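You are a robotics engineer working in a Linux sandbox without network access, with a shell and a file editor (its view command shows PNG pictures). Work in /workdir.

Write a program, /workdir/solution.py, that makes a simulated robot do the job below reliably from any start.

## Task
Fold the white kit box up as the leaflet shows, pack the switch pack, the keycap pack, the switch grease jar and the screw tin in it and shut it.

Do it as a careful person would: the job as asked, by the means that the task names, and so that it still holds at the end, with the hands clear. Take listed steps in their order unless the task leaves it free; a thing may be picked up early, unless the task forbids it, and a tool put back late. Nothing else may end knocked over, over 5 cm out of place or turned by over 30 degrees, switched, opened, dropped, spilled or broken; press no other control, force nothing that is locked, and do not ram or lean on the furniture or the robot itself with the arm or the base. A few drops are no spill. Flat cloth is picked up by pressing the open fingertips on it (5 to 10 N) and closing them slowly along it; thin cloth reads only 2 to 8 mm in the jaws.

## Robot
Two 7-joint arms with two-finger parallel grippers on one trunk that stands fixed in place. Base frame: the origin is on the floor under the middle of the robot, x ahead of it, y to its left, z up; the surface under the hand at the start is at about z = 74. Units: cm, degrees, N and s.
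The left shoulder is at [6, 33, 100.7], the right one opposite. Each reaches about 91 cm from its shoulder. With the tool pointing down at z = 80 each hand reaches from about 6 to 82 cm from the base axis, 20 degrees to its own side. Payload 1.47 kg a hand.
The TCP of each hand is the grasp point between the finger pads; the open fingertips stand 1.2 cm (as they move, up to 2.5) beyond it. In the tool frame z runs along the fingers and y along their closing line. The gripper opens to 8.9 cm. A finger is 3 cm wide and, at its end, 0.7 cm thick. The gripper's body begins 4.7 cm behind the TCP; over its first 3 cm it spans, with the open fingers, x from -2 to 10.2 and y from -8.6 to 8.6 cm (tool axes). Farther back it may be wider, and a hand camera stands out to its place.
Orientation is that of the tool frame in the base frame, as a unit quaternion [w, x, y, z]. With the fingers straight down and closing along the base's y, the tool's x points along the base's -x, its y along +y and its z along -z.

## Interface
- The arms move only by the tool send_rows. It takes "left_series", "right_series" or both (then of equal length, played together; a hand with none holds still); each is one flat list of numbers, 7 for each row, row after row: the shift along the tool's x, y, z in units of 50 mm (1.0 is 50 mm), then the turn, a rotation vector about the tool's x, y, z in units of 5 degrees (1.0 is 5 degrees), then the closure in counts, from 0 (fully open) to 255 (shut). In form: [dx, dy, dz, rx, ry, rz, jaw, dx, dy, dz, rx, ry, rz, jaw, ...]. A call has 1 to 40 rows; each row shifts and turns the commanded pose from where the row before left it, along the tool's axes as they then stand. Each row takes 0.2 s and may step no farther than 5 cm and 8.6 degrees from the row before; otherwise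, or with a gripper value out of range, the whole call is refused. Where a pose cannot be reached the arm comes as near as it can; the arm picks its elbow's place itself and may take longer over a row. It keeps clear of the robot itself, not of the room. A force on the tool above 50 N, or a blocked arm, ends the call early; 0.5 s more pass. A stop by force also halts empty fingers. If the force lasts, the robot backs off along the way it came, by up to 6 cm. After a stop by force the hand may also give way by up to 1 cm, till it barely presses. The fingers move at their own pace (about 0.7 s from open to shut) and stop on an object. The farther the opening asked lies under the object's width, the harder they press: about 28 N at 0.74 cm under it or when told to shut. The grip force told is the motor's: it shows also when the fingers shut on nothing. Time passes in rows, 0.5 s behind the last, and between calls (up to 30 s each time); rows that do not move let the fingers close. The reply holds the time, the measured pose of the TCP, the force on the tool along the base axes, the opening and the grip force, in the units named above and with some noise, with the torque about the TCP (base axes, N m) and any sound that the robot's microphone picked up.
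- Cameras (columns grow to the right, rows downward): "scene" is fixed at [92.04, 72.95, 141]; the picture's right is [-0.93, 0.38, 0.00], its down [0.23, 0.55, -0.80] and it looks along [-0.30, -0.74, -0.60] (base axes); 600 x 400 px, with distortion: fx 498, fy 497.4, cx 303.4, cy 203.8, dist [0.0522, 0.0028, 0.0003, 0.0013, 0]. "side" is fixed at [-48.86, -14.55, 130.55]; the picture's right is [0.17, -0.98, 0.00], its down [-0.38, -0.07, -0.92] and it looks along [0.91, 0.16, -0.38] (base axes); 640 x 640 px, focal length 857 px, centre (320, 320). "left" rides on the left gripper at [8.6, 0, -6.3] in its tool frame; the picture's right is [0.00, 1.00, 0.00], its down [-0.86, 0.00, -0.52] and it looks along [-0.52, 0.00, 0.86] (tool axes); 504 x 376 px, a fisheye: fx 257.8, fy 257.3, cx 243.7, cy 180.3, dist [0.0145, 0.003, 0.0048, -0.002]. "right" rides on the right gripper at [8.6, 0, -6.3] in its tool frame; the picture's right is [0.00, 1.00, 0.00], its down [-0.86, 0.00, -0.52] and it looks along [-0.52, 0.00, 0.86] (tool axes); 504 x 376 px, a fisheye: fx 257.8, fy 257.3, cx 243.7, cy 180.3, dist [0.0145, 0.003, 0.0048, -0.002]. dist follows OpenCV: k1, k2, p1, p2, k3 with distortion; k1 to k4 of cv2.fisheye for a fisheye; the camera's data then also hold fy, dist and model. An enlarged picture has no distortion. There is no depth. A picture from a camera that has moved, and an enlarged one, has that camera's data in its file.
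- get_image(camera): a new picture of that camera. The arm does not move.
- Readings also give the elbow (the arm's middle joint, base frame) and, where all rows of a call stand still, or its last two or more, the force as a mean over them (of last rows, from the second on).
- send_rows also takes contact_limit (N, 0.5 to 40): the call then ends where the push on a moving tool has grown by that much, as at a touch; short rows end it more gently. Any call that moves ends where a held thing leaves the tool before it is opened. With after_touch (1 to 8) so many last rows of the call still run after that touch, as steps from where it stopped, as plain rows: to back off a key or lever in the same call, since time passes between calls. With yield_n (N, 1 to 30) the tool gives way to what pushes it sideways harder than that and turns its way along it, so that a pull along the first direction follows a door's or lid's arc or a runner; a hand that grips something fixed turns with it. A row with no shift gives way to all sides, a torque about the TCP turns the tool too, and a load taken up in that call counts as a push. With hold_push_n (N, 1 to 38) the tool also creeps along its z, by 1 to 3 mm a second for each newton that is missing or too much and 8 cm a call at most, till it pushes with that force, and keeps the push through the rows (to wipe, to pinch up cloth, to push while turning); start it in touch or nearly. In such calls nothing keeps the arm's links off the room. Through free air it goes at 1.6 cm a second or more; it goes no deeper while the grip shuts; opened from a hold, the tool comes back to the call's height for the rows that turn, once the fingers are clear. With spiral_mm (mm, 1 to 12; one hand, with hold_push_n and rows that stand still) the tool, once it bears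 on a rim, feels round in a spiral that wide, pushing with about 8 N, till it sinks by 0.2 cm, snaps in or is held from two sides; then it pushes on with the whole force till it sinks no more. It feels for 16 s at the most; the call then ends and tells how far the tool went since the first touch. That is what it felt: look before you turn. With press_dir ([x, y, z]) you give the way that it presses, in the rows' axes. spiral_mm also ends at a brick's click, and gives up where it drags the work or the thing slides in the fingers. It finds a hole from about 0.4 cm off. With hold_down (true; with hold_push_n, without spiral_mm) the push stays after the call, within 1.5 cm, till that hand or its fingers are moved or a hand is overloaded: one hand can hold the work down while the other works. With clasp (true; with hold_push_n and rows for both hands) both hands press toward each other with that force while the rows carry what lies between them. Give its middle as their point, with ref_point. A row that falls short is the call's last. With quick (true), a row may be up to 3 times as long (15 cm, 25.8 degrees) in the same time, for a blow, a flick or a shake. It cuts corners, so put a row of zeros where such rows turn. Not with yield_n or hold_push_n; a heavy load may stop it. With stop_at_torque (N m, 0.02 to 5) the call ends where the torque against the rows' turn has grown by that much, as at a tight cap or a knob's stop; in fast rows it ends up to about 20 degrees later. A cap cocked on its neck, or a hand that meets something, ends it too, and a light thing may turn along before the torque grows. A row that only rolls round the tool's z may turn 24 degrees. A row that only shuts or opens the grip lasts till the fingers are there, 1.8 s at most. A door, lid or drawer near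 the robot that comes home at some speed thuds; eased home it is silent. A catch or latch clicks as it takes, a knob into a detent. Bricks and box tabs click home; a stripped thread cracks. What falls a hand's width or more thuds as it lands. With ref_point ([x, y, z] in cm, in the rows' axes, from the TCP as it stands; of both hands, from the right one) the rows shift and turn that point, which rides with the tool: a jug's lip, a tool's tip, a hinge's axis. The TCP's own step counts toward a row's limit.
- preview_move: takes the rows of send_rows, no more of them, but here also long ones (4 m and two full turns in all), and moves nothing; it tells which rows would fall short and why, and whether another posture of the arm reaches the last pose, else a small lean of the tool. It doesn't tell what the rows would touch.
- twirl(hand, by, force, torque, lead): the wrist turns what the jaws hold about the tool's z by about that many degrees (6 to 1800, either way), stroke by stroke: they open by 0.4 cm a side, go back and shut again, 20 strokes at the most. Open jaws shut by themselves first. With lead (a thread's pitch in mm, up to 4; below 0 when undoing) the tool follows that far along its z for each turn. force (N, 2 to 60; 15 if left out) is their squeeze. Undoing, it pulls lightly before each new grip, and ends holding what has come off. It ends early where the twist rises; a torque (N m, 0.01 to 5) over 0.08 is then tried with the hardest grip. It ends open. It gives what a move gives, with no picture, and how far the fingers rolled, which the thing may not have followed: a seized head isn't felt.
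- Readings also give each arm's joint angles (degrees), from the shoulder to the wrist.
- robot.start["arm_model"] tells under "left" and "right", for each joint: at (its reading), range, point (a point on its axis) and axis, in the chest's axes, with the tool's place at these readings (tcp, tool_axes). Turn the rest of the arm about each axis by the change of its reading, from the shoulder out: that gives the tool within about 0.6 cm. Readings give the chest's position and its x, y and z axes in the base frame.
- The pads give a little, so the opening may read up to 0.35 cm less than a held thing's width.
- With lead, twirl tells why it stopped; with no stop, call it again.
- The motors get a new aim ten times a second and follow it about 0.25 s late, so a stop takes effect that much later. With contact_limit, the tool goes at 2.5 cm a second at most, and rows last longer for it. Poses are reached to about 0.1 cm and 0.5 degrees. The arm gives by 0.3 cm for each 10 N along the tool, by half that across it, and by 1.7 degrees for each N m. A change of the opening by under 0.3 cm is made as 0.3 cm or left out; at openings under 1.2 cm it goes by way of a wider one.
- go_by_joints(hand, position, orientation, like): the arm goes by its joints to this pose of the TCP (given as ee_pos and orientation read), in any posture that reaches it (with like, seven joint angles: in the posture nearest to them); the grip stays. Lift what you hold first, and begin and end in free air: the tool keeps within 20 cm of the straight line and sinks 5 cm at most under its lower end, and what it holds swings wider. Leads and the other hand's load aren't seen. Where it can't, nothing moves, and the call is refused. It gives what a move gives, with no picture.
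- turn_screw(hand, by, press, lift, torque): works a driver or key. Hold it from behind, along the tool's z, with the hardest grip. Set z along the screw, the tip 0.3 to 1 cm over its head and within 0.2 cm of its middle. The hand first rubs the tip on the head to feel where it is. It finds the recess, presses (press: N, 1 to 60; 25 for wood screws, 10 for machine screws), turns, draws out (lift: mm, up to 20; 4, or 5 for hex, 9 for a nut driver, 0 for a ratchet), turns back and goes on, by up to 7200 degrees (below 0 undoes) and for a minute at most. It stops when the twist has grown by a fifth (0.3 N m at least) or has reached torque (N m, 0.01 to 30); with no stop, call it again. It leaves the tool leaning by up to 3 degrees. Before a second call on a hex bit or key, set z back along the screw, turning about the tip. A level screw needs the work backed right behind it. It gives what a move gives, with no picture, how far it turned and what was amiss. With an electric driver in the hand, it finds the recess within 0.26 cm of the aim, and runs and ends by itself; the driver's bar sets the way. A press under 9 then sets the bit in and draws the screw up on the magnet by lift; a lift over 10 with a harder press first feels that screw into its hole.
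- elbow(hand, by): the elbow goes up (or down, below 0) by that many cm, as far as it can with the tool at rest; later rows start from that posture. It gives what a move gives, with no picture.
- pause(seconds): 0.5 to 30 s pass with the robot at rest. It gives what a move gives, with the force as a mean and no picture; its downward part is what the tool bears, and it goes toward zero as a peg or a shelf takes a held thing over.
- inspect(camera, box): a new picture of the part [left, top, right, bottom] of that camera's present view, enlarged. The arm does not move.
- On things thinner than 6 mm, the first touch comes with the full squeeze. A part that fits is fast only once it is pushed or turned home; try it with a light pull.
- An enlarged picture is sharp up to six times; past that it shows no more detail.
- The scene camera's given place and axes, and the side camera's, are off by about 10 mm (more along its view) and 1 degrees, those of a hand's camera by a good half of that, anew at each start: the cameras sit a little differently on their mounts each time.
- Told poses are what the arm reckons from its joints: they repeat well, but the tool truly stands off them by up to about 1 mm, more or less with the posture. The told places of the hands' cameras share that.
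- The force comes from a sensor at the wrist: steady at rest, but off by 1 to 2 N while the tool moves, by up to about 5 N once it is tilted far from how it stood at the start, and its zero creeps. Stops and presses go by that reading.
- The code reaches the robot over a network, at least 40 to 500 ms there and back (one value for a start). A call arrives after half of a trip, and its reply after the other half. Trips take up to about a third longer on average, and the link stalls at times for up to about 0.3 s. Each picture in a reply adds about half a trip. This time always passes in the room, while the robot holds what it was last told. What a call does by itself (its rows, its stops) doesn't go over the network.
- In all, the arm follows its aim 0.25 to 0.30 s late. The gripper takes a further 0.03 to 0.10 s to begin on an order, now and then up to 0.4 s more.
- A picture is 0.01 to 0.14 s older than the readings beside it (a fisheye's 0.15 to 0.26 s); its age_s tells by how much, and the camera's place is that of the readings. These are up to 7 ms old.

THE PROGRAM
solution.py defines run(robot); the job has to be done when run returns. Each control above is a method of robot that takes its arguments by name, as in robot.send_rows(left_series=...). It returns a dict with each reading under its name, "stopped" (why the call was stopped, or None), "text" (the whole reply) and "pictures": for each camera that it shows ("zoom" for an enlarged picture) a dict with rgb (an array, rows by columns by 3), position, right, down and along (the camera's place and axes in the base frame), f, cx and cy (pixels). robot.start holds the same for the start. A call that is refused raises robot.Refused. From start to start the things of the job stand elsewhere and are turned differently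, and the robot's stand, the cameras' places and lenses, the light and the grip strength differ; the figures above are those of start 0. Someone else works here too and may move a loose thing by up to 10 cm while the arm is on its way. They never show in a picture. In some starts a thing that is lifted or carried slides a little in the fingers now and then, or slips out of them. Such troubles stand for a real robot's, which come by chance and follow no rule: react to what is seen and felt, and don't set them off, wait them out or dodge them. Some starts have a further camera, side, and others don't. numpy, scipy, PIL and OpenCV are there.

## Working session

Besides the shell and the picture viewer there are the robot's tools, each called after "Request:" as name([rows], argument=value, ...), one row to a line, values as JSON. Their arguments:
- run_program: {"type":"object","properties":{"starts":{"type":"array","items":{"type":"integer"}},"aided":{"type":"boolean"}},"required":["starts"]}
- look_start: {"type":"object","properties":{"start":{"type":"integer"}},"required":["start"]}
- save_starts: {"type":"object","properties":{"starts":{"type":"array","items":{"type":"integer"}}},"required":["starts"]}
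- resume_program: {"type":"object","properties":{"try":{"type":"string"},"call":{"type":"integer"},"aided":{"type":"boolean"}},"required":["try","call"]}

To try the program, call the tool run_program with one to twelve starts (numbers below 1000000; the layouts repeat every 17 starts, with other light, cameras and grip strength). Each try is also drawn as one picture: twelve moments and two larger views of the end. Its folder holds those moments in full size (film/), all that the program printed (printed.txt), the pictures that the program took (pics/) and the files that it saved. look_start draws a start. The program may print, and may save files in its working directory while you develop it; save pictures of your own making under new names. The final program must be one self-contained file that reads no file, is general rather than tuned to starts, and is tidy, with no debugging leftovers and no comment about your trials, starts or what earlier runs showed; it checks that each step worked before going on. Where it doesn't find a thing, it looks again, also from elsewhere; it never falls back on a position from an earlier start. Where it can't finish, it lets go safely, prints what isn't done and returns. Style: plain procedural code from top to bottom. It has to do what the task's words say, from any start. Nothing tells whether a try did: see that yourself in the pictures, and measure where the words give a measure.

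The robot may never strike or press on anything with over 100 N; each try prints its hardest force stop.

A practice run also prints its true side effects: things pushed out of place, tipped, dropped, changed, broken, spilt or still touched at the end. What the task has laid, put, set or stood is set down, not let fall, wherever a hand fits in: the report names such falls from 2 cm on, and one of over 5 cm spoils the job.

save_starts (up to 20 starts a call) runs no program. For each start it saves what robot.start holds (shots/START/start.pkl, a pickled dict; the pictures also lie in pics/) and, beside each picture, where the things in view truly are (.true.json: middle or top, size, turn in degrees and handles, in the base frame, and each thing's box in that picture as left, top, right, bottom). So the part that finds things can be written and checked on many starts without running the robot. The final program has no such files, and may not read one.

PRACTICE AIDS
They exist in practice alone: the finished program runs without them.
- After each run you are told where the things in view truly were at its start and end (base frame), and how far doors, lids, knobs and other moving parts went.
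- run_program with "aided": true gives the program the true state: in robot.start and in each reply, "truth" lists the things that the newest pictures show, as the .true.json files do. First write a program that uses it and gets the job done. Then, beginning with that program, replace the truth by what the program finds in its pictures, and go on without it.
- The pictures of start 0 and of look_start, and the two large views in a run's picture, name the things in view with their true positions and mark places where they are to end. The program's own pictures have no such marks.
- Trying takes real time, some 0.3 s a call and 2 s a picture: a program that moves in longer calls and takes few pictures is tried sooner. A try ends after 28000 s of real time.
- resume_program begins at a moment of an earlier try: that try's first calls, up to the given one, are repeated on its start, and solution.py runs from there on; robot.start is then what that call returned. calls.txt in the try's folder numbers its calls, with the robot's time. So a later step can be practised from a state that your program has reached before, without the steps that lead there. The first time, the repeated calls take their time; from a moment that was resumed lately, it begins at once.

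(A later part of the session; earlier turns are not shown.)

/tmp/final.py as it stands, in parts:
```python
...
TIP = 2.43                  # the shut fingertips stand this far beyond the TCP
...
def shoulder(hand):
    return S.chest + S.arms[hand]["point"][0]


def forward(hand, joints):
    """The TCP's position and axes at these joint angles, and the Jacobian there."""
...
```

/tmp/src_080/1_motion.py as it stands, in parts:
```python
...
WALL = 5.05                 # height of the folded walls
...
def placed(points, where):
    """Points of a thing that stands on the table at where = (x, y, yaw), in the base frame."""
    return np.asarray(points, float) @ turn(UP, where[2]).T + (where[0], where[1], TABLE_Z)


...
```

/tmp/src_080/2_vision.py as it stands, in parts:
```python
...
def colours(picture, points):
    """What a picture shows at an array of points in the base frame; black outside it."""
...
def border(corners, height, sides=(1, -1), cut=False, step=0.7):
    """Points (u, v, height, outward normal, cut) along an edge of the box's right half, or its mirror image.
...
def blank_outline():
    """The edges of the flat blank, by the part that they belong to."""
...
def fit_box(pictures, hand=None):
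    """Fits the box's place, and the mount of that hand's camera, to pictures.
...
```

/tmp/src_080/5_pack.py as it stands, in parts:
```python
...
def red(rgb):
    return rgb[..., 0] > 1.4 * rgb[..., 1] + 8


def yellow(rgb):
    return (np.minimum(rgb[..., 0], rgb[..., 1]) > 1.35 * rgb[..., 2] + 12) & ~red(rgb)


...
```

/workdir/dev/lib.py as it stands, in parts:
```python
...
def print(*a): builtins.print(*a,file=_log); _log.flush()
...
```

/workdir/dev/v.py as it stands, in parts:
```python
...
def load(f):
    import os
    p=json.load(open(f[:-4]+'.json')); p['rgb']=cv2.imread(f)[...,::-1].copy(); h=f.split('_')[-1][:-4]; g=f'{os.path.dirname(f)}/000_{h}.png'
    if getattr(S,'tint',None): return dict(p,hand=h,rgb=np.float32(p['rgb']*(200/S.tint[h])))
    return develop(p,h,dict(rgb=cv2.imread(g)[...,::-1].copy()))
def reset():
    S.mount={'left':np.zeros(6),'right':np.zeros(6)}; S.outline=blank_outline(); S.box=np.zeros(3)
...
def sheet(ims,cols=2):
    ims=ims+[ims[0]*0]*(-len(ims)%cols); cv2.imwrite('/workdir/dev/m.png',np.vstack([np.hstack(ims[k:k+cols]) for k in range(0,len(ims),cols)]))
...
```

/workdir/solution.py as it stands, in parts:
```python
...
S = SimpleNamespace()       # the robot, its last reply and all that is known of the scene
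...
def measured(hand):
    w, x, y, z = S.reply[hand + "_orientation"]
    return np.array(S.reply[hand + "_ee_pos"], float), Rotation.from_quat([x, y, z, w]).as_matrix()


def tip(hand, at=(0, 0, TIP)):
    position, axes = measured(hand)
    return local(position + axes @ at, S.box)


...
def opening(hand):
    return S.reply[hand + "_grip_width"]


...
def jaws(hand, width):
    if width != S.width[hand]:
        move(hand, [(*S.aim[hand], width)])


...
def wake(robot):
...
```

View /workdir/dev/m1.png

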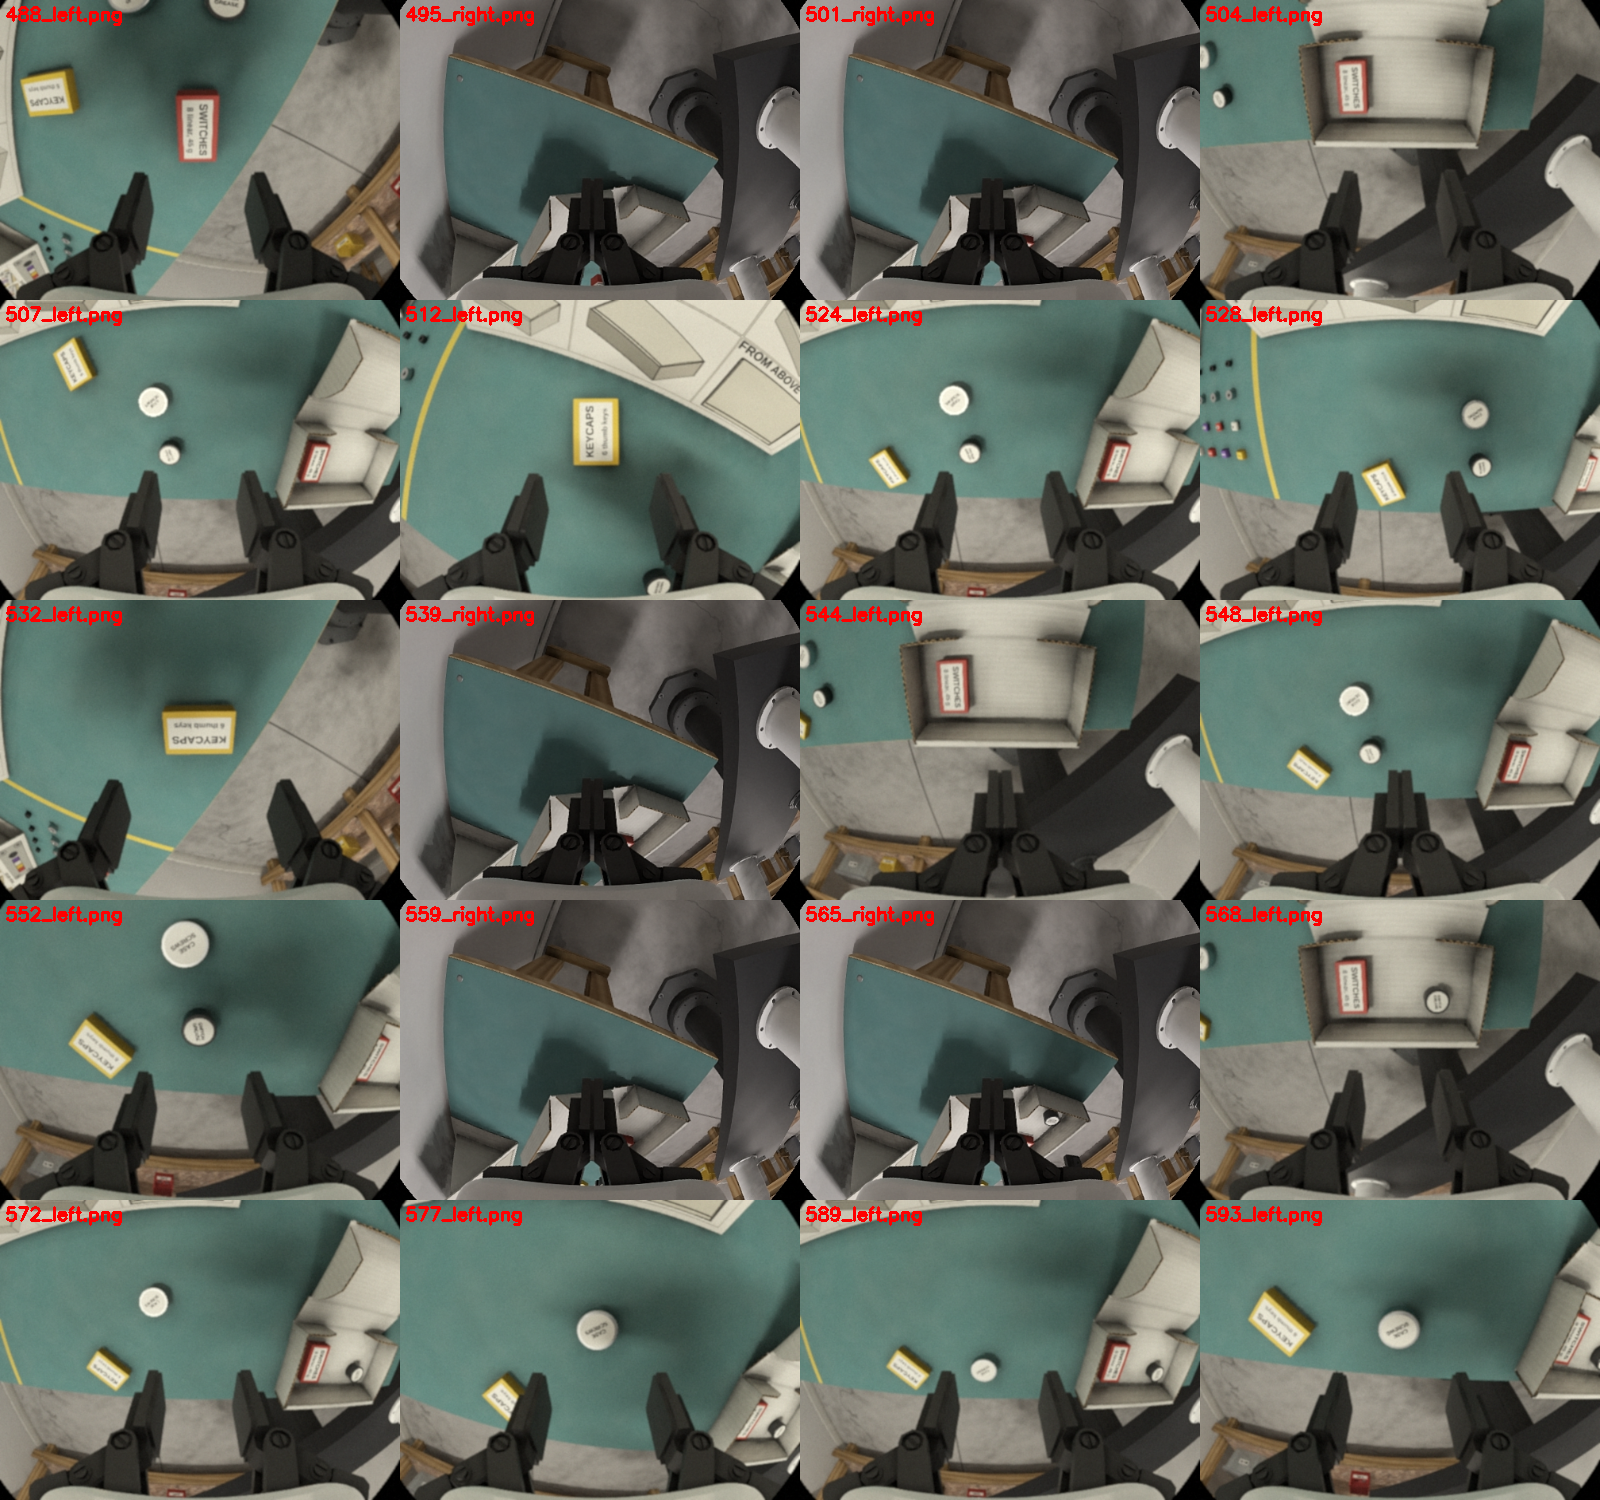

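View /workdir/dev/m2.png

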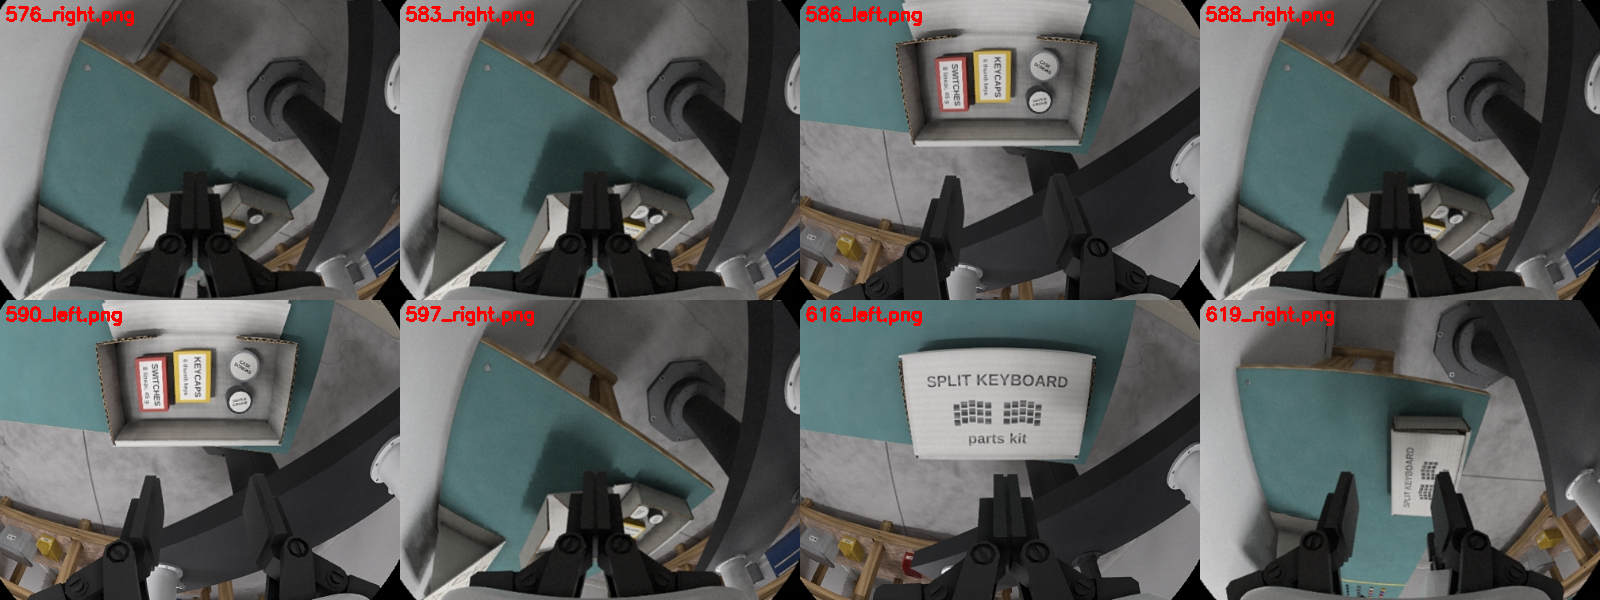

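View /workdir/dev/m3.png

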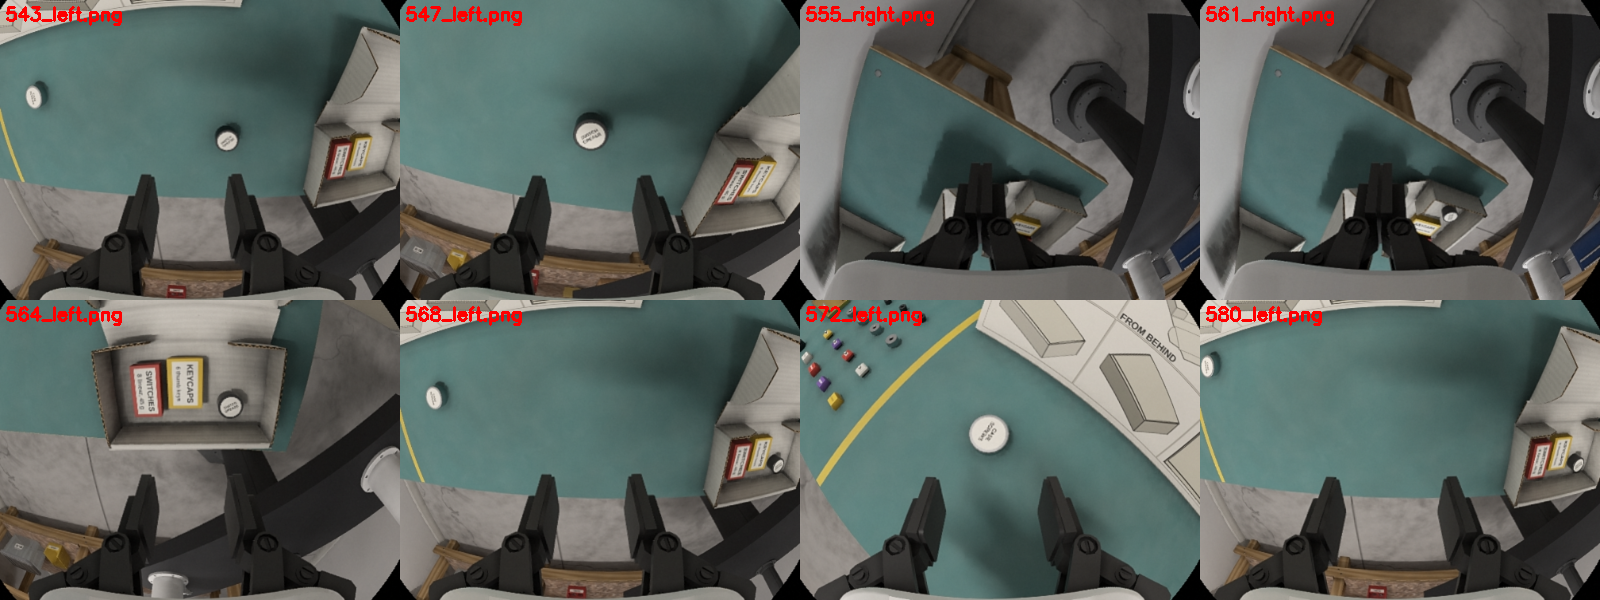

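```bash
cd /workdir && cat /tmp/d.py; python - <<'E'
import json
for n in (504,544,568):
    p=json.load(open(f'runs/080_start4122/pics/{n}_left.json')); print(n,{k:p[k] for k in ('position','down','along','age_s') if k in p})
for n in (568,572,580):
    p=json.load(open(f'runs/080_start712/pics/{n}_left.json')); print(n,{k:p[k] for k in ('position','down','along','age_s') if k in p})
E
tail -22 runs/080_start712/calls.txt; sed -n 486,500p runs/080_start4122/calls.txt; cat dev/sum.sh dev/lg.sh
```

```text
_sp=spot_thing
def spot_thing(p,n):
    f=_sp(p,n); t=_T.get(n,{})
    f is not None and say('spot',_N['calls'],n,None if f is None else f,'' if f is None or not t else f"e {f[:2]-t['centre'][:2]} yaw {(f[2]-t['yaw']+90)%180-90:.0f}",t.get('centre'),t.get('tilt'))
    return f
_cg=choose_grip
def choose_grip(*a):
    g=_cg(*a); say('grip',g); return g
STEPS=['set_out','fold_sides','fold_ears','fold_front','press_left_ear','fold_wings_and_flap','fold_back_wall','pack_things','shut_lid']
TRACE=dict(hold=0,crease=0,prise=2,overbend=2,fold_ear=2,roll_front_wall=2,lock_front_wall=2,raise_lid=2,bring_box=0,calibrate_left=0,discover_box=0,swing_lid_shut=2,unfold_arm=0,take=1,stow=1,set_down=1,pack=0,free_spot=0,is_shut=0)
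504 {'position': [45.38, -24.34, 99.69], 'down': [-0.5687, 0.6388, 0.5182], 'along': [-0.3446, 0.3869, -0.8552], 'age_s': 0.166}
544 {'position': [45.4, -24.2, 99.68], 'down': [-0.5688, 0.6391, 0.5178], 'along': [-0.3445, 0.3866, -0.8555], 'age_s': 0.161}
568 {'position': [45.34, -24.32, 99.67], 'down': [-0.5629, 0.6442, 0.5178], 'along': [-0.3438, 0.3873, -0.8555], 'age_s': 0.175}
568 {'position': [75.6, 0.6, 100.54], 'down': [-0.6517, 0.6246, 0.4303], 'along': [-0.2816, 0.3275, -0.9019], 'age_s': 0.169}
572 {'position': [85.4, 22.18, 93.91], 'down': [-0.9675, 0.0805, -0.2398], 'along': [0.2386, -0.0237, -0.9709], 'age_s': 0.182}
580 {'position': [75.52, 0.59, 100.61], 'down': [-0.65, 0.6258, 0.4314], 'along': [-0.2812, 0.3294, -0.9013], 'age_s': 0.182}
510 934.2 s send_rows
511 935.0 s send_rows
512 935.1 s get_image
513 938.5 s send_rows
514 939.4 s send_rows
515 940.1 s send_rows
516 940.2 s get_image
517 941.4 s send_rows
518 945.0 s send_rows
519 945.7 s send_rows
520 945.8 s get_image
521 947.4 s send_rows
522 950.4 s send_rows
523 951.6 s send_rows
524 952.8 s send_rows
525 954.1 s send_rows
526 957.7 s send_rows
527 958.5 s send_rows
528 958.6 s get_image
529 960.0 s send_rows
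530 960.9 s send_rows
531 961.9 s send_rows
486 894.6 s send_rows
487 895.4 s send_rows
488 895.5 s get_image
489 899.5 s send_rows
490 900.2 s send_rows
491 901.0 s send_rows
492 901.1 s get_image
493 904.3 s send_rows
494 905.1 s send_rows
495 905.9 s send_rows
496 905.9 s get_image
497 907.4 s send_rows
498 909.7 s send_rows
499 910.5 s send_rows
500 910.6 s get_image
#!/bin/bash
cd /workdir; for r in runs/$1*; do python3 - $r <<'P'
import re,sys
r=sys.argv[1]; L=open(r+'/log.txt').read(); out=[]
ab=lambda n:''.join(w[0] for w in n.split())
for l in L.splitlines():
    l=l.strip(); g=lambda k:(re.search(r'\b'+k+r'[=~](-?\d+)',l) or [0,'?'])[1]
    if m:=re.match(r'\} (crease|fold_ear|raise_lid) \w+ (.*?) (\d).*-> (?:np.)?(True|False)',l):
        k={'right wing':'rlw','left wing':'llw','flap':'lf'}.get(m[2],ab(m[2])); out.append(f"{k}{g(k)}"+('' if m[4]=='True' else '!F'))
    elif m:=re.match(r'\} (prise|roll_front_wall|lock_front_wall|is_shut|set_down).*-> (?:np.)?(True|False)',l):
        if m[2]=='False': out.append(m[1][:5]+'!F')
        elif m[1][:4] in('roll','lock'): out.append(f"{m[1][:4]}({g('fw')},{g('wt')},{g('iw')})")
        elif m[1]=='is_shut': out.append(f"shut({g('bw')},{g('l')},{g('lf')})")
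    elif l.startswith('} take'): out.append('t')
    elif l.startswith('} pack'): out.append('P')
    elif l.startswith('} hold'): out.append('h')
    elif l.startswith('>>') and 'click' not in l: out.append('['+re.sub(r'\(the readings.*','',l[3:])[:90]+']')
    elif 'Stuck' in l or 'Error' in l: out.append(l[-80:])
print(r[5:],' '.join(out),'|',open(r+'/printed.txt').read().strip()[:300])
P
done
#!/bin/bash
# lg.sh run from to
awk -v a="$2" -v b="$3" '/^=== STEP/{k=$3} k>=a && k<=b' /workdir/runs/$1/log.txt | grep -v "search_box\|^{ \|^  { \|\^\^\|~~" | cut -c1-${4:-170}
```

```bash
cd /workdir && cat src/[0-9]_*.py > solution.py && cat >> solution.py <<'E'

def run(robot):
    wake(robot)
    def show(tag):
        r=robot.get_image(camera='left')
        print(tag,[(t['centre'],t.get('tilt')) for t in r['truth'] if t['name']=='screw tin'],'tip',tip('left').round(2),'w',opening('left'),S.reply['left_ft_force'],measured('left')[1].round(2).tolist())
    print(robot.start['text'][:900])
    show('before')
    S.width['left']=opening('left')
    jaws('left',0); print(S.reply['text'][:900]); show('after')
E
```

```text
(no output)
```

Request:
resume_program(try="080_start712", call=522, aided=true)

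```text
start 712: the program ran to its end; ended at 952 s after 3 calls; force stops 0; side effects: none; picture: runs/081_start712/film.png
truly, at the start (base frame, cm): white kit box middle [55.5, -7.6, 74.1], turned -157.0 degrees; switch pack middle [74.5, 23.6, 74.9], turned 94.0 degrees; white kit box inside top [55.6, -7.8, 74.3], turned -157.0 degrees; keycap pack middle [82.1, 11.1, 74.8], turned -25.0 degrees; switch grease jar middle [75.4, 7.6, 75.0], turned -103.0 degrees; screw tin middle [91.0, 22.0, 74.8], turned 138.0 degrees; white kit box right front ear middle [40.5, -4.6, 74.1], turned to -0.0 degrees (shut 90.0, open 0.0); white kit box right side middle [43.9, -12.6, 74.1], turned to 0.0 degrees (shut 90.0, open 0.0); white kit box inner wall middle [49.9, 5.2, 74.1], turned to -0.0 degrees (shut 90.0, open 0.0); white kit box right back ear middle [47.3, -20.4, 74.1], turned to 0.0 degrees (shut 90.0, open 0.0); white kit box front wall middle [52.1, 0.3, 74.1], turned to -0.0 degrees (shut 90.0, open 0.0); white kit box wall top middle [51.0, 2.8, 74.1], turned to -0.0 degrees (shut 90.0, open 0.0); white kit box back wall middle [58.9, -15.5, 74.1], turned to -0.0 degrees (shut 90.0, open 0.0); white kit box left front ear middle [63.6, 5.4, 74.1], turned to -0.0 degrees (shut 90.0, open 0.0); white kit box right lid wing middle [51.7, -27.7, 74.1], turned to 0.0 degrees (shut 90.0, open 0.0); white kit box lid middle [62.1, -22.9, 74.1], turned to -0.0 degrees (shut 90.0, open 0.0)
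truly, at the end (base frame, cm): white kit box middle [45.6, -9.4, 74.1], turned -129.0 degrees; switch pack middle [49.0, -5.5, 75.2], turned 141.0 degrees; white kit box inside top [45.7, -9.5, 74.3], turned -129.0 degrees; keycap pack middle [46.6, -9.6, 75.1], turned 140.0 degrees; switch grease jar middle [40.8, -12.1, 75.3], turned -103.0 degrees; screw tin middle [99.2, 21.7, 74.8], turned 135.0 degrees; white kit box right lid wing middle [50.4, -26.2, 81.3], turned to 84.8 degrees (shut 90.0, open 0.0); thumb nut middle [105.9, 34.1, 74.6], turned 45.0 degrees; white-top key switch middle [101.8, 38.2, 74.8], turned -137.0 degrees; case spacer middle [109.7, 30.2, 74.5], turned 45.0 degrees; yellow tall keycap middle [97.9, 42.1, 74.6], turned -137.0 degrees; white kit box lid flap middle [60.5, -21.6, 84.5], turned to 76.1 degrees (shut 90.0, open 0.0); kit box leaflet middle [98.1, 0.9, 87.3], turned -135.0 degrees; thumb nut middle [109.4, 37.7, 74.6], turned 45.0 degrees; white kit box lid middle [57.2, -19.0, 79.6], turned to -0.7 degrees (shut 90.0, open 0.0); red-top key switch middle [105.4, 41.7, 74.8], turned -131.0 degrees
truly, parts that move: white kit box right front ear turns from 90 (shut) to 0 (open) degrees: -0 at the start, -8 to 130.3 on the way, 89.6 at the end; white kit box right side turns from 90 (shut) to 0 (open) degrees: 0 at the start, 0 to 138.4 on the way, 88.7 at the end; white kit box inner wall turns from 90 (shut) to 0 (open) degrees: -0 at the start, -0.5 to 109.7 on the way, 98.5 at the end; white kit box right back ear turns from 90 (shut) to 0 (open) degrees: 0 at the start, -8 to 172 on the way, 90.5 at the end; white kit box front wall turns from 90 (shut) to 0 (open) degrees: -0 at the start, -0 to 90.5 on the way,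 89.5 at the end; white kit box wall top turns from 90 (shut) to 0 (open) degrees: -0 at the start, -0.4 to 98.3 on the way, 80.5 at the end; white kit box back wall turns from 90 (shut) to 0 (open) degrees: -0 at the start, -0.2 to 46.5 on the way, 32.1 at the end; white kit box left front ear turns from 90 (shut) to 0 (open) degrees: -0 at the start, -9.8 to 130.1 on the way, 89.6 at the end
time_s: 950.4
left_ee_pos: [90.23, 21.98, 77.12]
left_orientation: [0.033, 0.92, -0.083, 0.38]
left_ft_force: [0.4, 0.5, 1.2]
left_torque: [-0.02, 0.19, -0.09]
left_grip_width: 5.84
left_gripper_force: 0.0
left_joint angles: [7.3, 76.1, 0.9, 49.0, 7.2, 10.2, -9.7]
left_elbow: [35.5, 29.2, 102.59]
right_ee_pos: [47.5, -37.22, 93.49]
right_orientation: [-0.001, -0.624, 0.782, 0.0]
right_ft_force: [0.0, -0.2, 0.6]
right_torque: [0.07, 0.01, 0.02]
right_grip_width: 0.0
right_gripper_force: 21.8
right_joint angles: [-4.4, -7.7, -1.3, 130.9, -0.3, 57.0, 97.3]
right_elbow: [7.31, -33.2, 130.39]
left joints allow a turn about the tool's z of: [200.0, -210.0]
chest position: [-0.01, 0.01, 100.68]
chest axes: [[1.0, 0.0, 0.0], [0.0, 1.0, 0.0], [0.0, 0.0, 1.0]]
before [([99.2, 21.7, 74.8], 0)] tip [91.92 21.68  1.4 ] w 5.84 [0.4, 0.5, 1.2] [[0.7, -0.18, 0.69], [-0.13, -0.98, -0.12], [0.71, -0.0, -0.71]]
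time_s: 951.7
left_ee_pos: [90.22, 22.0, 77.1]
left_orientation: [0.033, 0.92, -0.083, 0.38]
left_ft_force: [0.5, 0.5, 1.2]
left_mean force: [0.46, 0.41, 1.14]
left_torque: [-0.01, 0.21, -0.08]
left_grip_width: 0.0
left_gripper_force: 19.6
left_joint angles: [7.2, 76.1, 0.9, 49.0, 7.2, 10.1, -9.7]
left_elbow: [35.5, 29.2, 102.59]
right_ee_pos: [47.5, -37.22, 93.49]
right_orientation: [-0.001, -0.624, 0.782, 0.0]
right_ft_force: [0.1, 0.0, 0.7]
right_mean force: [0.06, -0.11, 0.64]
right_torque: [0.04, 0.02, 0.02]
right_grip_width: 0.0
right_gripper_force: 21.5
right_joint angles: [-4.4, -7.7, -1.3, 130.9, -0.3, 57.0, 97.3]
right_elbow: [7.31, -33.2, 130.39]
left joints allow a turn about the tool's z of: [200.0, -210.0]
chest position: [-0.01, 0.01, 100.68]
chest axes: [[1.0, 0.0, 0.0], [0.0, 1.0, 0.0], [0.0, 0.0, 1.0]]
after [([99.2, 21.7, 74.8], 0)] tip [91.91 21.7   1.38] w 0.0 [0.5, 0.5, 1.2] [[0.7, -0.18, 0.69], [-0.13, -0.98, -0.12], [0.71, -0.0, -0.71]]
```

```bash
cd /workdir && cp /tmp/final.py solution.py; ls shots | head -30 | tr '\n' ' '; cat > /tmp/r.py <<'E'
exec(open('/workdir/dev/v.py').read())
from scipy.optimize import minimize
st=pickle.load(open(sorted(glob.glob('/workdir/shots/*/start.pkl'))[0],'rb'))
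S.arms=st['arm_model']; S.chest=np.array(st['chest position'],float)
a=S.arms['left']; print(a['range']); sh=shoulder('left'); print(sh)
rng=np.array(a['range'],float)
for zt in (75.0,75.7):
  best=[]
  for k in range(12):
    q0=np.array([7,76,1,49,7,10,-10.])+np.random.randn(7)*15
    def tp(q):
        p,ax,_=forward('left',q); return p+ax[:,2]*TIP,ax
    r=minimize(lambda q:-np.linalg.norm((tp(q)[0]-sh)[:2])+5*(tp(q)[0][2]-zt)**2,q0,bounds=rng)
    p,ax=tp(r.x); best.append((np.linalg.norm((p-sh)[:2]).round(2),p.round(1).tolist(),np.degrees(np.arccos(-ax[2,2])).round(),r.x.round().tolist()))
  print(sorted(best)[-3:])
print(np.linalg.norm((np.array([99.2,21.7,74.8])-sh)[:2]))
E
python /tmp/r.py
```

```text
0 1 10 11 12 13 14 15 16 17 18 19 2 20 21 22 23 24 25 26 27 28 29 3 30 31 32 33 36 4 [[-175.0, 175.0], [-116.0, 118.0], [-175.0, 175.0], [-3.0, 181.0], [-175.0, 175.0], [-95.0, 178.0], [-175.0, 175.0]]
[  6.01  32.99 100.71]
[(np.float64(89.42), [94.7, 22.0, 75.0], np.float64(58.0), [8.0, 96.0, -4.0, 23.0, 0.0, 3.0, -27.0]), (np.float64(89.42), [95.0, 24.6, 75.0], np.float64(59.0), [8.0, 96.0, -16.0, 23.0, 0.0, 3.0, -6.0]), (np.float64(89.42), [95.3, 27.9, 75.0], np.float64(59.0), [5.0, 96.0, -11.0, 23.0, 0.0, 3.0, -7.0])]
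[(np.float64(89.61), [94.6, 46.5, 75.7], np.float64(59.0), [-9.0, 95.0, 2.0, 23.0, 0.0, 3.0, -34.0]), (np.float64(89.61), [95.3, 25.3, 75.7], np.float64(59.0), [6.0, 95.0, -5.0, 23.0, 0.0, 3.0, -3.0]), (np.float64(89.61), [95.6, 36.3, 75.7], np.float64(60.0), [-5.0, 96.0, 16.0, 23.0, 0.0, 3.0, -22.0])]
93.87140246102643
```

```bash
cd /workdir && cat > /tmp/c.py <<'E'
exec(open('/workdir/dev/v.py').read())
R='/workdir/runs/080_start4122/pics/'
reset()
S.outline={k:v for k,v in blank_outline().items() if k in ()}
S.outline["front"] = border([(0, -6.31), (10.35, -6.31), (10.35, 5.9)], WALL)
S.outline["rim"] = border([(10.2, -5.8), (10.2, 5.4)], WALL - 0.1, cut=True)
for s in (1,-1): S.outline[s]=border([(10, 5.68), (6.8, 5.68)], WALL - 0.25, [s], True, 0.25)
S.box=np.array([40.8,-19.3,-140.])
p=load(R+'504_left.png'); print(fit_box([p],'left'),S.box,S.mount['left'])
def cont(p):
    u, v = np.meshgrid(np.arange(-9, 9, 0.1), np.arange(-4.8, 5, 0.1))
    rgb=colours(p, placed(np.dstack([u, v, np.full(u.shape, 2)]), S.box))
    shade = np.log(10 + rgb.min(axis=2))
    return cv2.GaussianBlur(shade, (0, 0), 1.5) - cv2.GaussianBlur(shade, (0, 0), 8),rgb
ims=[];b=None
for n in (478,504,544,568,609):
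    p=load(R+f'{n}_left.png'); print(n,fit_box([p]).round(),S.box); c,rgb=cont(p)
    d=abs(c-b)>.15 if b is not None else c>9; print(n,d.sum(),red(rgb).sum(),yellow(rgb).sum()); b=c
    ims+= [cv2.resize(np.uint8(rgb[::-1,:,::-1].clip(0,255)),None,fx=2,fy=2),cv2.resize(np.dstack([np.uint8(d[::-1])*255]*3),None,fx=2,fy=2)]
sheet(ims,2)
E
python /tmp/c.py
```

```text
[[50. 19.]] [  40.78  -19.57 -139.23] [-0.19  0.24 -0.04  0.4  -0.15  0.85]
478 [[16. 21.]] [  40.51  -19.46 -140.16]
478 0 0 0
504 [[51. 19.]] [  40.78  -19.57 -139.23]
504 3588 776 0
544 [[52. 19.]] [  40.77  -19.6  -139.25]
544 22 727 0
568 [[53. 19.]] [  40.74  -19.57 -139.14]
568 1040 789 0
609 [[50. 18.]] [  40.75  -19.59 -139.12]
609 843 765 0
```

View /workdir/dev/m.png

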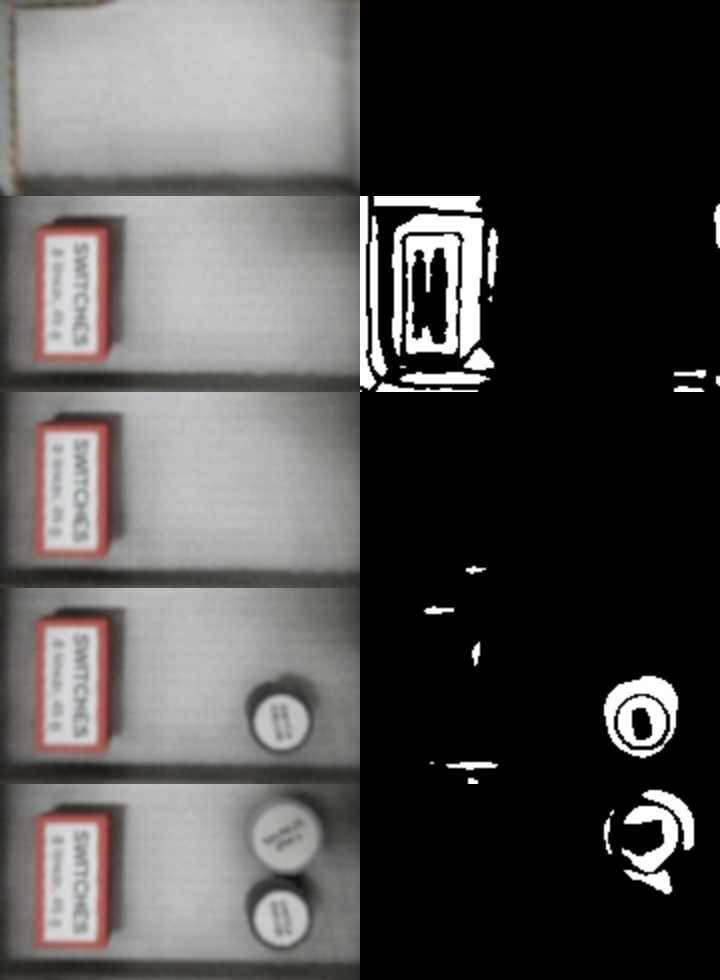

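```bash
cd /workdir && for r in $(grep -l "is_shut" runs/*/log.txt | tail -60); do python - $r <<'E'
import re,sys
L=open(sys.argv[1]).read().splitlines()
g=lambda l,k:(re.search(r'\b'+k+r'[=~](-?\d+)',l) or [0,'?'])[1]
fl=[g(l,'lf') for l in L if l.strip().startswith('} crease right flap')]
wg=[g(l,'rlw')+'/'+g(l,'llw') for l in L if l.strip().startswith('} crease right flap')]
sw=[g(l,'l') for l in L if l.strip().startswith('} swing_lid')]
sh=[(g(l,'l'),l.split('->')[1].split()[0]) for l in L if l.strip().startswith('} is_shut')]
print(sys.argv[1][5:-8],'flap',fl,'wings',wg,'after swing',sw,sh)
E
done; r=$(grep -l "is_shut" runs/*/log.txt | tail -1); grep -A22 "{ swing_lid" $r | cut -c1-220
```

```text
060_start4 flap ['71'] wings ['86/88'] after swing ['76'] [('36', 'False')]
060_start6 flap ['70'] wings ['86/88'] after swing ['91'] [('91', 'True')]
064_start6 flap ['74'] wings ['85/89'] after swing ['92'] [('92', 'True')]
066_start1 flap ['77'] wings ['85/89'] after swing ['92'] [('91', 'True')]
066_start4 flap ['74'] wings ['86/90'] after swing ['92'] [('92', 'True')]
066_start8 flap ['75'] wings ['84/90'] after swing ['92'] [('92', 'True')]
069_start19 flap ['34', '77'] wings ['84/92', '84/92'] after swing ['92'] [('92', 'True')]
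069_start34 flap ['75'] wings ['85/93'] after swing ['92'] [('92', 'False')]
069_start41 flap ['76'] wings ['84/91'] after swing ['92'] [('92', 'True')]
069_start46 flap ['75'] wings ['85/90'] after swing ['92'] [('92', 'True')]
069_start50 flap ['74'] wings ['85/90'] after swing ['92'] [('92', 'True')]
069_start66 flap ['78'] wings ['87/90'] after swing ['91'] [('91', 'True')]
070_start20 flap ['76'] wings ['85/88'] after swing ['92'] [('92', 'True')]
070_start27 flap ['76'] wings ['87/88'] after swing ['92'] [('92', 'True')]
070_start28 flap ['74'] wings ['82/91'] after swing ['92'] [('92', 'True')]
070_start30 flap ['78'] wings ['86/88'] after swing ['92'] [('92', 'True')]
070_start31 flap ['75'] wings ['87/93'] after swing ['92'] []
070_start34 flap ['76'] wings ['86/93'] after swing ['92'] []
070_start39 flap ['77'] wings ['86/87'] after swing ['92'] [('92', 'True')]
070_start43 flap ['74'] wings ['85/89'] after swing ['92'] [('92', 'True')]
075_start112 flap ['76'] wings ['84/91'] after swing ['92'] [('92', 'True')]
075_start114 flap ['76'] wings ['86/91'] after swing ['92'] [('92', 'True')]
075_start419 flap ['74'] wings ['84/91'] after swing ['92'] [('91', 'True')]
{ swing_lid_shut  call 518 t 944.2
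  . 519 r 1 tip [20.11 18.86 17.02] F [ 0.12 -0.16  0.  ] w 8.88 bw=33 fw=90 iw=97 lbe=89 lfe=90 llw~91 ls=89 lf~74 rbe~90 rfe=90 rlw=84 rs=89 wt=82
  . 520 r 14 tip [ 4.54 16.36  7.66] F [ 0.26 -0.19 -0.5 ] w 8.88 bw=33 fw=90 iw=97 lbe~89 lfe=90 llw~91 ls=89 lf=74 rbe=90 rfe~90 rlw=84 rs~89 wt=82
  . 521 r 1 tip [ 4.53 16.43  7.58] F [ 0.06 -0.08 -0.4 ] w 8.88 bw=33 fw=90 iw=97 lbe~89 lfe=90 llw~91 ls=89 lf=74 rbe=90 rfe~90 rlw=84 rs~89 wt=82
  . 522 r 37 tip [ 4.57 -4.17 11.3 ] F [-0.52  0.73  1.1 ] w 8.88 bw~33 fw=90 iw=97 lbe~89 lfe=90 llw=91 ls=89 l=43 lf=74 rbe~90 rfe=90 rlw=84 rs~89 wt=82
  . 523 r 8 tip [ 4.58 -1.98 11.63] F [0.29 0.45 1.1 ] w 4.81 bw~33 fw=90 iw=97 lbe~89 lfe=90 llw=91 ls=89 l=43 lf=74 rbe~90 rfe=90 rlw=84 rs~89 wt=82
  . 524 r 18 tip [ 4.5  -2.67  6.58] F [-0.02 -2.22  1.8 ] w 4.07 bw~33 fw=90 iw=97 lbe~89 lfe=90 llw=91 ls~89 l=76 lf=106 rbe~90 rfe=90 rlw=87 rs=89 wt=82
  . 525 r 10 tip [ 4.54 -3.88  6.88] F [0.63 0.32 1.5 ] w 4.48 bw~33 fw=90 iw=97 lbe~89 lfe=90 llw=91 ls~89 l=79 lf=98 rbe~90 rfe=90 rlw=87 rs=89 wt=82
  . 526 r 7 tip [ 4.51 -4.16  4.95] F [1.64 0.8  5.9 ] w 4.51 bw~33 fw=90 iw=97 lbe~89 lfe=90 llw~91 ls=90 l=93 lf=87 rbe~90 rfe=90 rlw=88 rs=90 wt=82
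  . 527 r 9 tip [ 4.59 -4.23 12.95] F [-0.19 -0.26 -0.3 ] w 4.48 bw~33 fw=90 iw=97 lbe~89 lfe=90 llw=91 ls=90 l=92 lf=88 rbe~90 rfe=90 rlw=88 rs~90 wt=82
} swing_lid_shut  ->  call 527 t 971.9 bw~33 fw=90 iw=97 lbe~89 lfe=90 llw=91 ls=90 l=92 lf=88 rbe~90 rfe=90 rlw=88 rs~90 wt=82
{ is_shut  call 529 t 976.2
  angle 533 10.0 | bw=87 fw=89 iw=97 lbe~89 lfe=90 llw=91 ls~90 l=91 lf=88 rbe~89 rfe=90 rlw=88 rs~90 wt=82
  angle 533 10.15 | bw=87 fw=89 iw=97 lbe~89 lfe=90 llw=91 ls~90 l=91 lf=88 rbe~89 rfe=90 rlw=88 rs~90 wt=82
} is_shut  -> True call 533 t 985.6 bw=87 fw=89 iw=97 lbe~89 lfe=90 llw=91 ls~90 l=91 lf=88 rbe~89 rfe=90 rlw=88 rs~90 wt=82
END {'calls': 533, 'pics': 91} t 985.6 real 1672 bw=87 fw=89 iw=97 lbe~89 lfe=90 llw=91 ls~90 l=91 lf=88 rbe~89 rfe=90 rlw=88 rs~90 wt=82
```

```bash
cd /workdir && awk '{print $1,$2,$4,($2-p); p=$2}' runs/080_start714/calls.txt | awk '$3=="pause" || $3=="go_by_joints"' | tr '\n' ';'; echo; awk '{print $1,$2,$4,($2-p); p=$2}' runs/080_start714/calls.txt | tail -26 | tr '\n' ';'; echo;  awk '{print $1,$2,$4,($2-p); p=$2}' runs/080_start715/calls.txt | tail -22 | tr '\n' ';'; echo; awk '{print $1,$2,$4,($2-p); p=$2}' runs/080_start713/calls.txt | tail -22 | tr '\n' ';'; python - <<'E'
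import cv2,numpy as np,glob
ims=[]
for r in ('080_start714','080_start715','080_start713','079_start711'):
    fs=sorted(glob.glob(f'/workdir/runs/{r}/pics/*_left.png'),key=lambda f:int(f.split('/')[-1].split('_')[0]))
    im=cv2.imread(fs[-1])[30:230,90:400]; im=cv2.resize(im,None,fx=2,fy=2,interpolation=cv2.INTER_CUBIC); cv2.putText(im,r,(5,20),0,.6,(0,0,255),2); ims.append(im)
cv2.imwrite('/workdir/dev/m.png',np.vstack([np.hstack(ims[:2]),np.hstack(ims[2:])]))
E
```

```text
6 13.1 go_by_joints 3.5;41 91.2 pause 7.8;72 155.1 go_by_joints 1.8;80 172.3 go_by_joints 1.2;112 244.0 pause 7.7;279 567.8 pause 7.8;311 640.0 pause 7.8;343 713.7 pause 7.7;555 1087.8 go_by_joints 1.7;
542 1052.3 send_rows 1;543 1052.6 get_image 0.3;544 1054.3 send_rows 1.7;545 1057.9 send_rows 3.6;546 1058.9 send_rows 1;547 1067.5 send_rows 8.6;548 1070.0 send_rows 2.5;549 1074.4 send_rows 4.4;550 1077.2 send_rows 2.8;551 1079.4 send_rows 2.2;552 1081.9 send_rows 2.5;553 1085.1 send_rows 3.2;554 1086.1 send_rows 1;555 1087.8 go_by_joints 1.7;556 1089.6 send_rows 1.8;557 1091.0 send_rows 1.4;558 1098.8 send_rows 7.8;559 1099.8 send_rows 1;560 1100.7 send_rows 0.9;561 1101.0 get_image 0.3;562 1103.9 send_rows 2.9;563 1104.9 send_rows 1;564 1105.1 get_image 0.2;565 1106.5 send_rows 1.4;566 1107.6 send_rows 1.1;567 1108.8 send_rows 1.2;
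553 1018.4 send_rows 7.7;554 1021.4 send_rows 3;555 1023.0 send_rows 1.6;556 1023.9 send_rows 0.9;557 1024.0 get_image 0.1;558 1025.5 send_rows 1.5;559 1029.0 send_rows 3.5;560 1029.8 send_rows 0.8;561 1037.8 send_rows 8;562 1040.1 send_rows 2.3;563 1045.8 send_rows 5.7;564 1048.4 send_rows 2.6;565 1050.4 send_rows 2;566 1052.9 send_rows 2.5;567 1056.0 send_rows 3.1;568 1056.8 send_rows 0.8;569 1058.8 go_by_joints 2;570 1060.4 send_rows 1.6;571 1061.8 send_rows 1.4;572 1069.5 send_rows 7.7;573 1070.3 send_rows 0.8;574 1070.5 get_image 0.2;
507 1025.7 send_rows 1.8;508 1026.7 send_rows 1;509 1027.0 get_image 0.3;510 1028.7 send_rows 1.7;511 1032.3 send_rows 3.6;512 1033.3 send_rows 1;513 1042.0 send_rows 8.7;514 1044.4 send_rows 2.4;515 1048.8 send_rows 4.4;516 1051.6 send_rows 2.8;517 1053.8 send_rows 2.2;518 1056.4 send_rows 2.6;519 1059.6 send_rows 3.2;520 1060.6 send_rows 1;521 1062.3 go_by_joints 1.7;522 1064.1 send_rows 1.8;523 1065.1 send_rows 1;524 1066.8 send_rows 1.7;525 1074.7 send_rows 7.9;526 1075.7 send_rows 1;527 1076.7 send_rows 1;528 1077.0 get_image 0.3;
```

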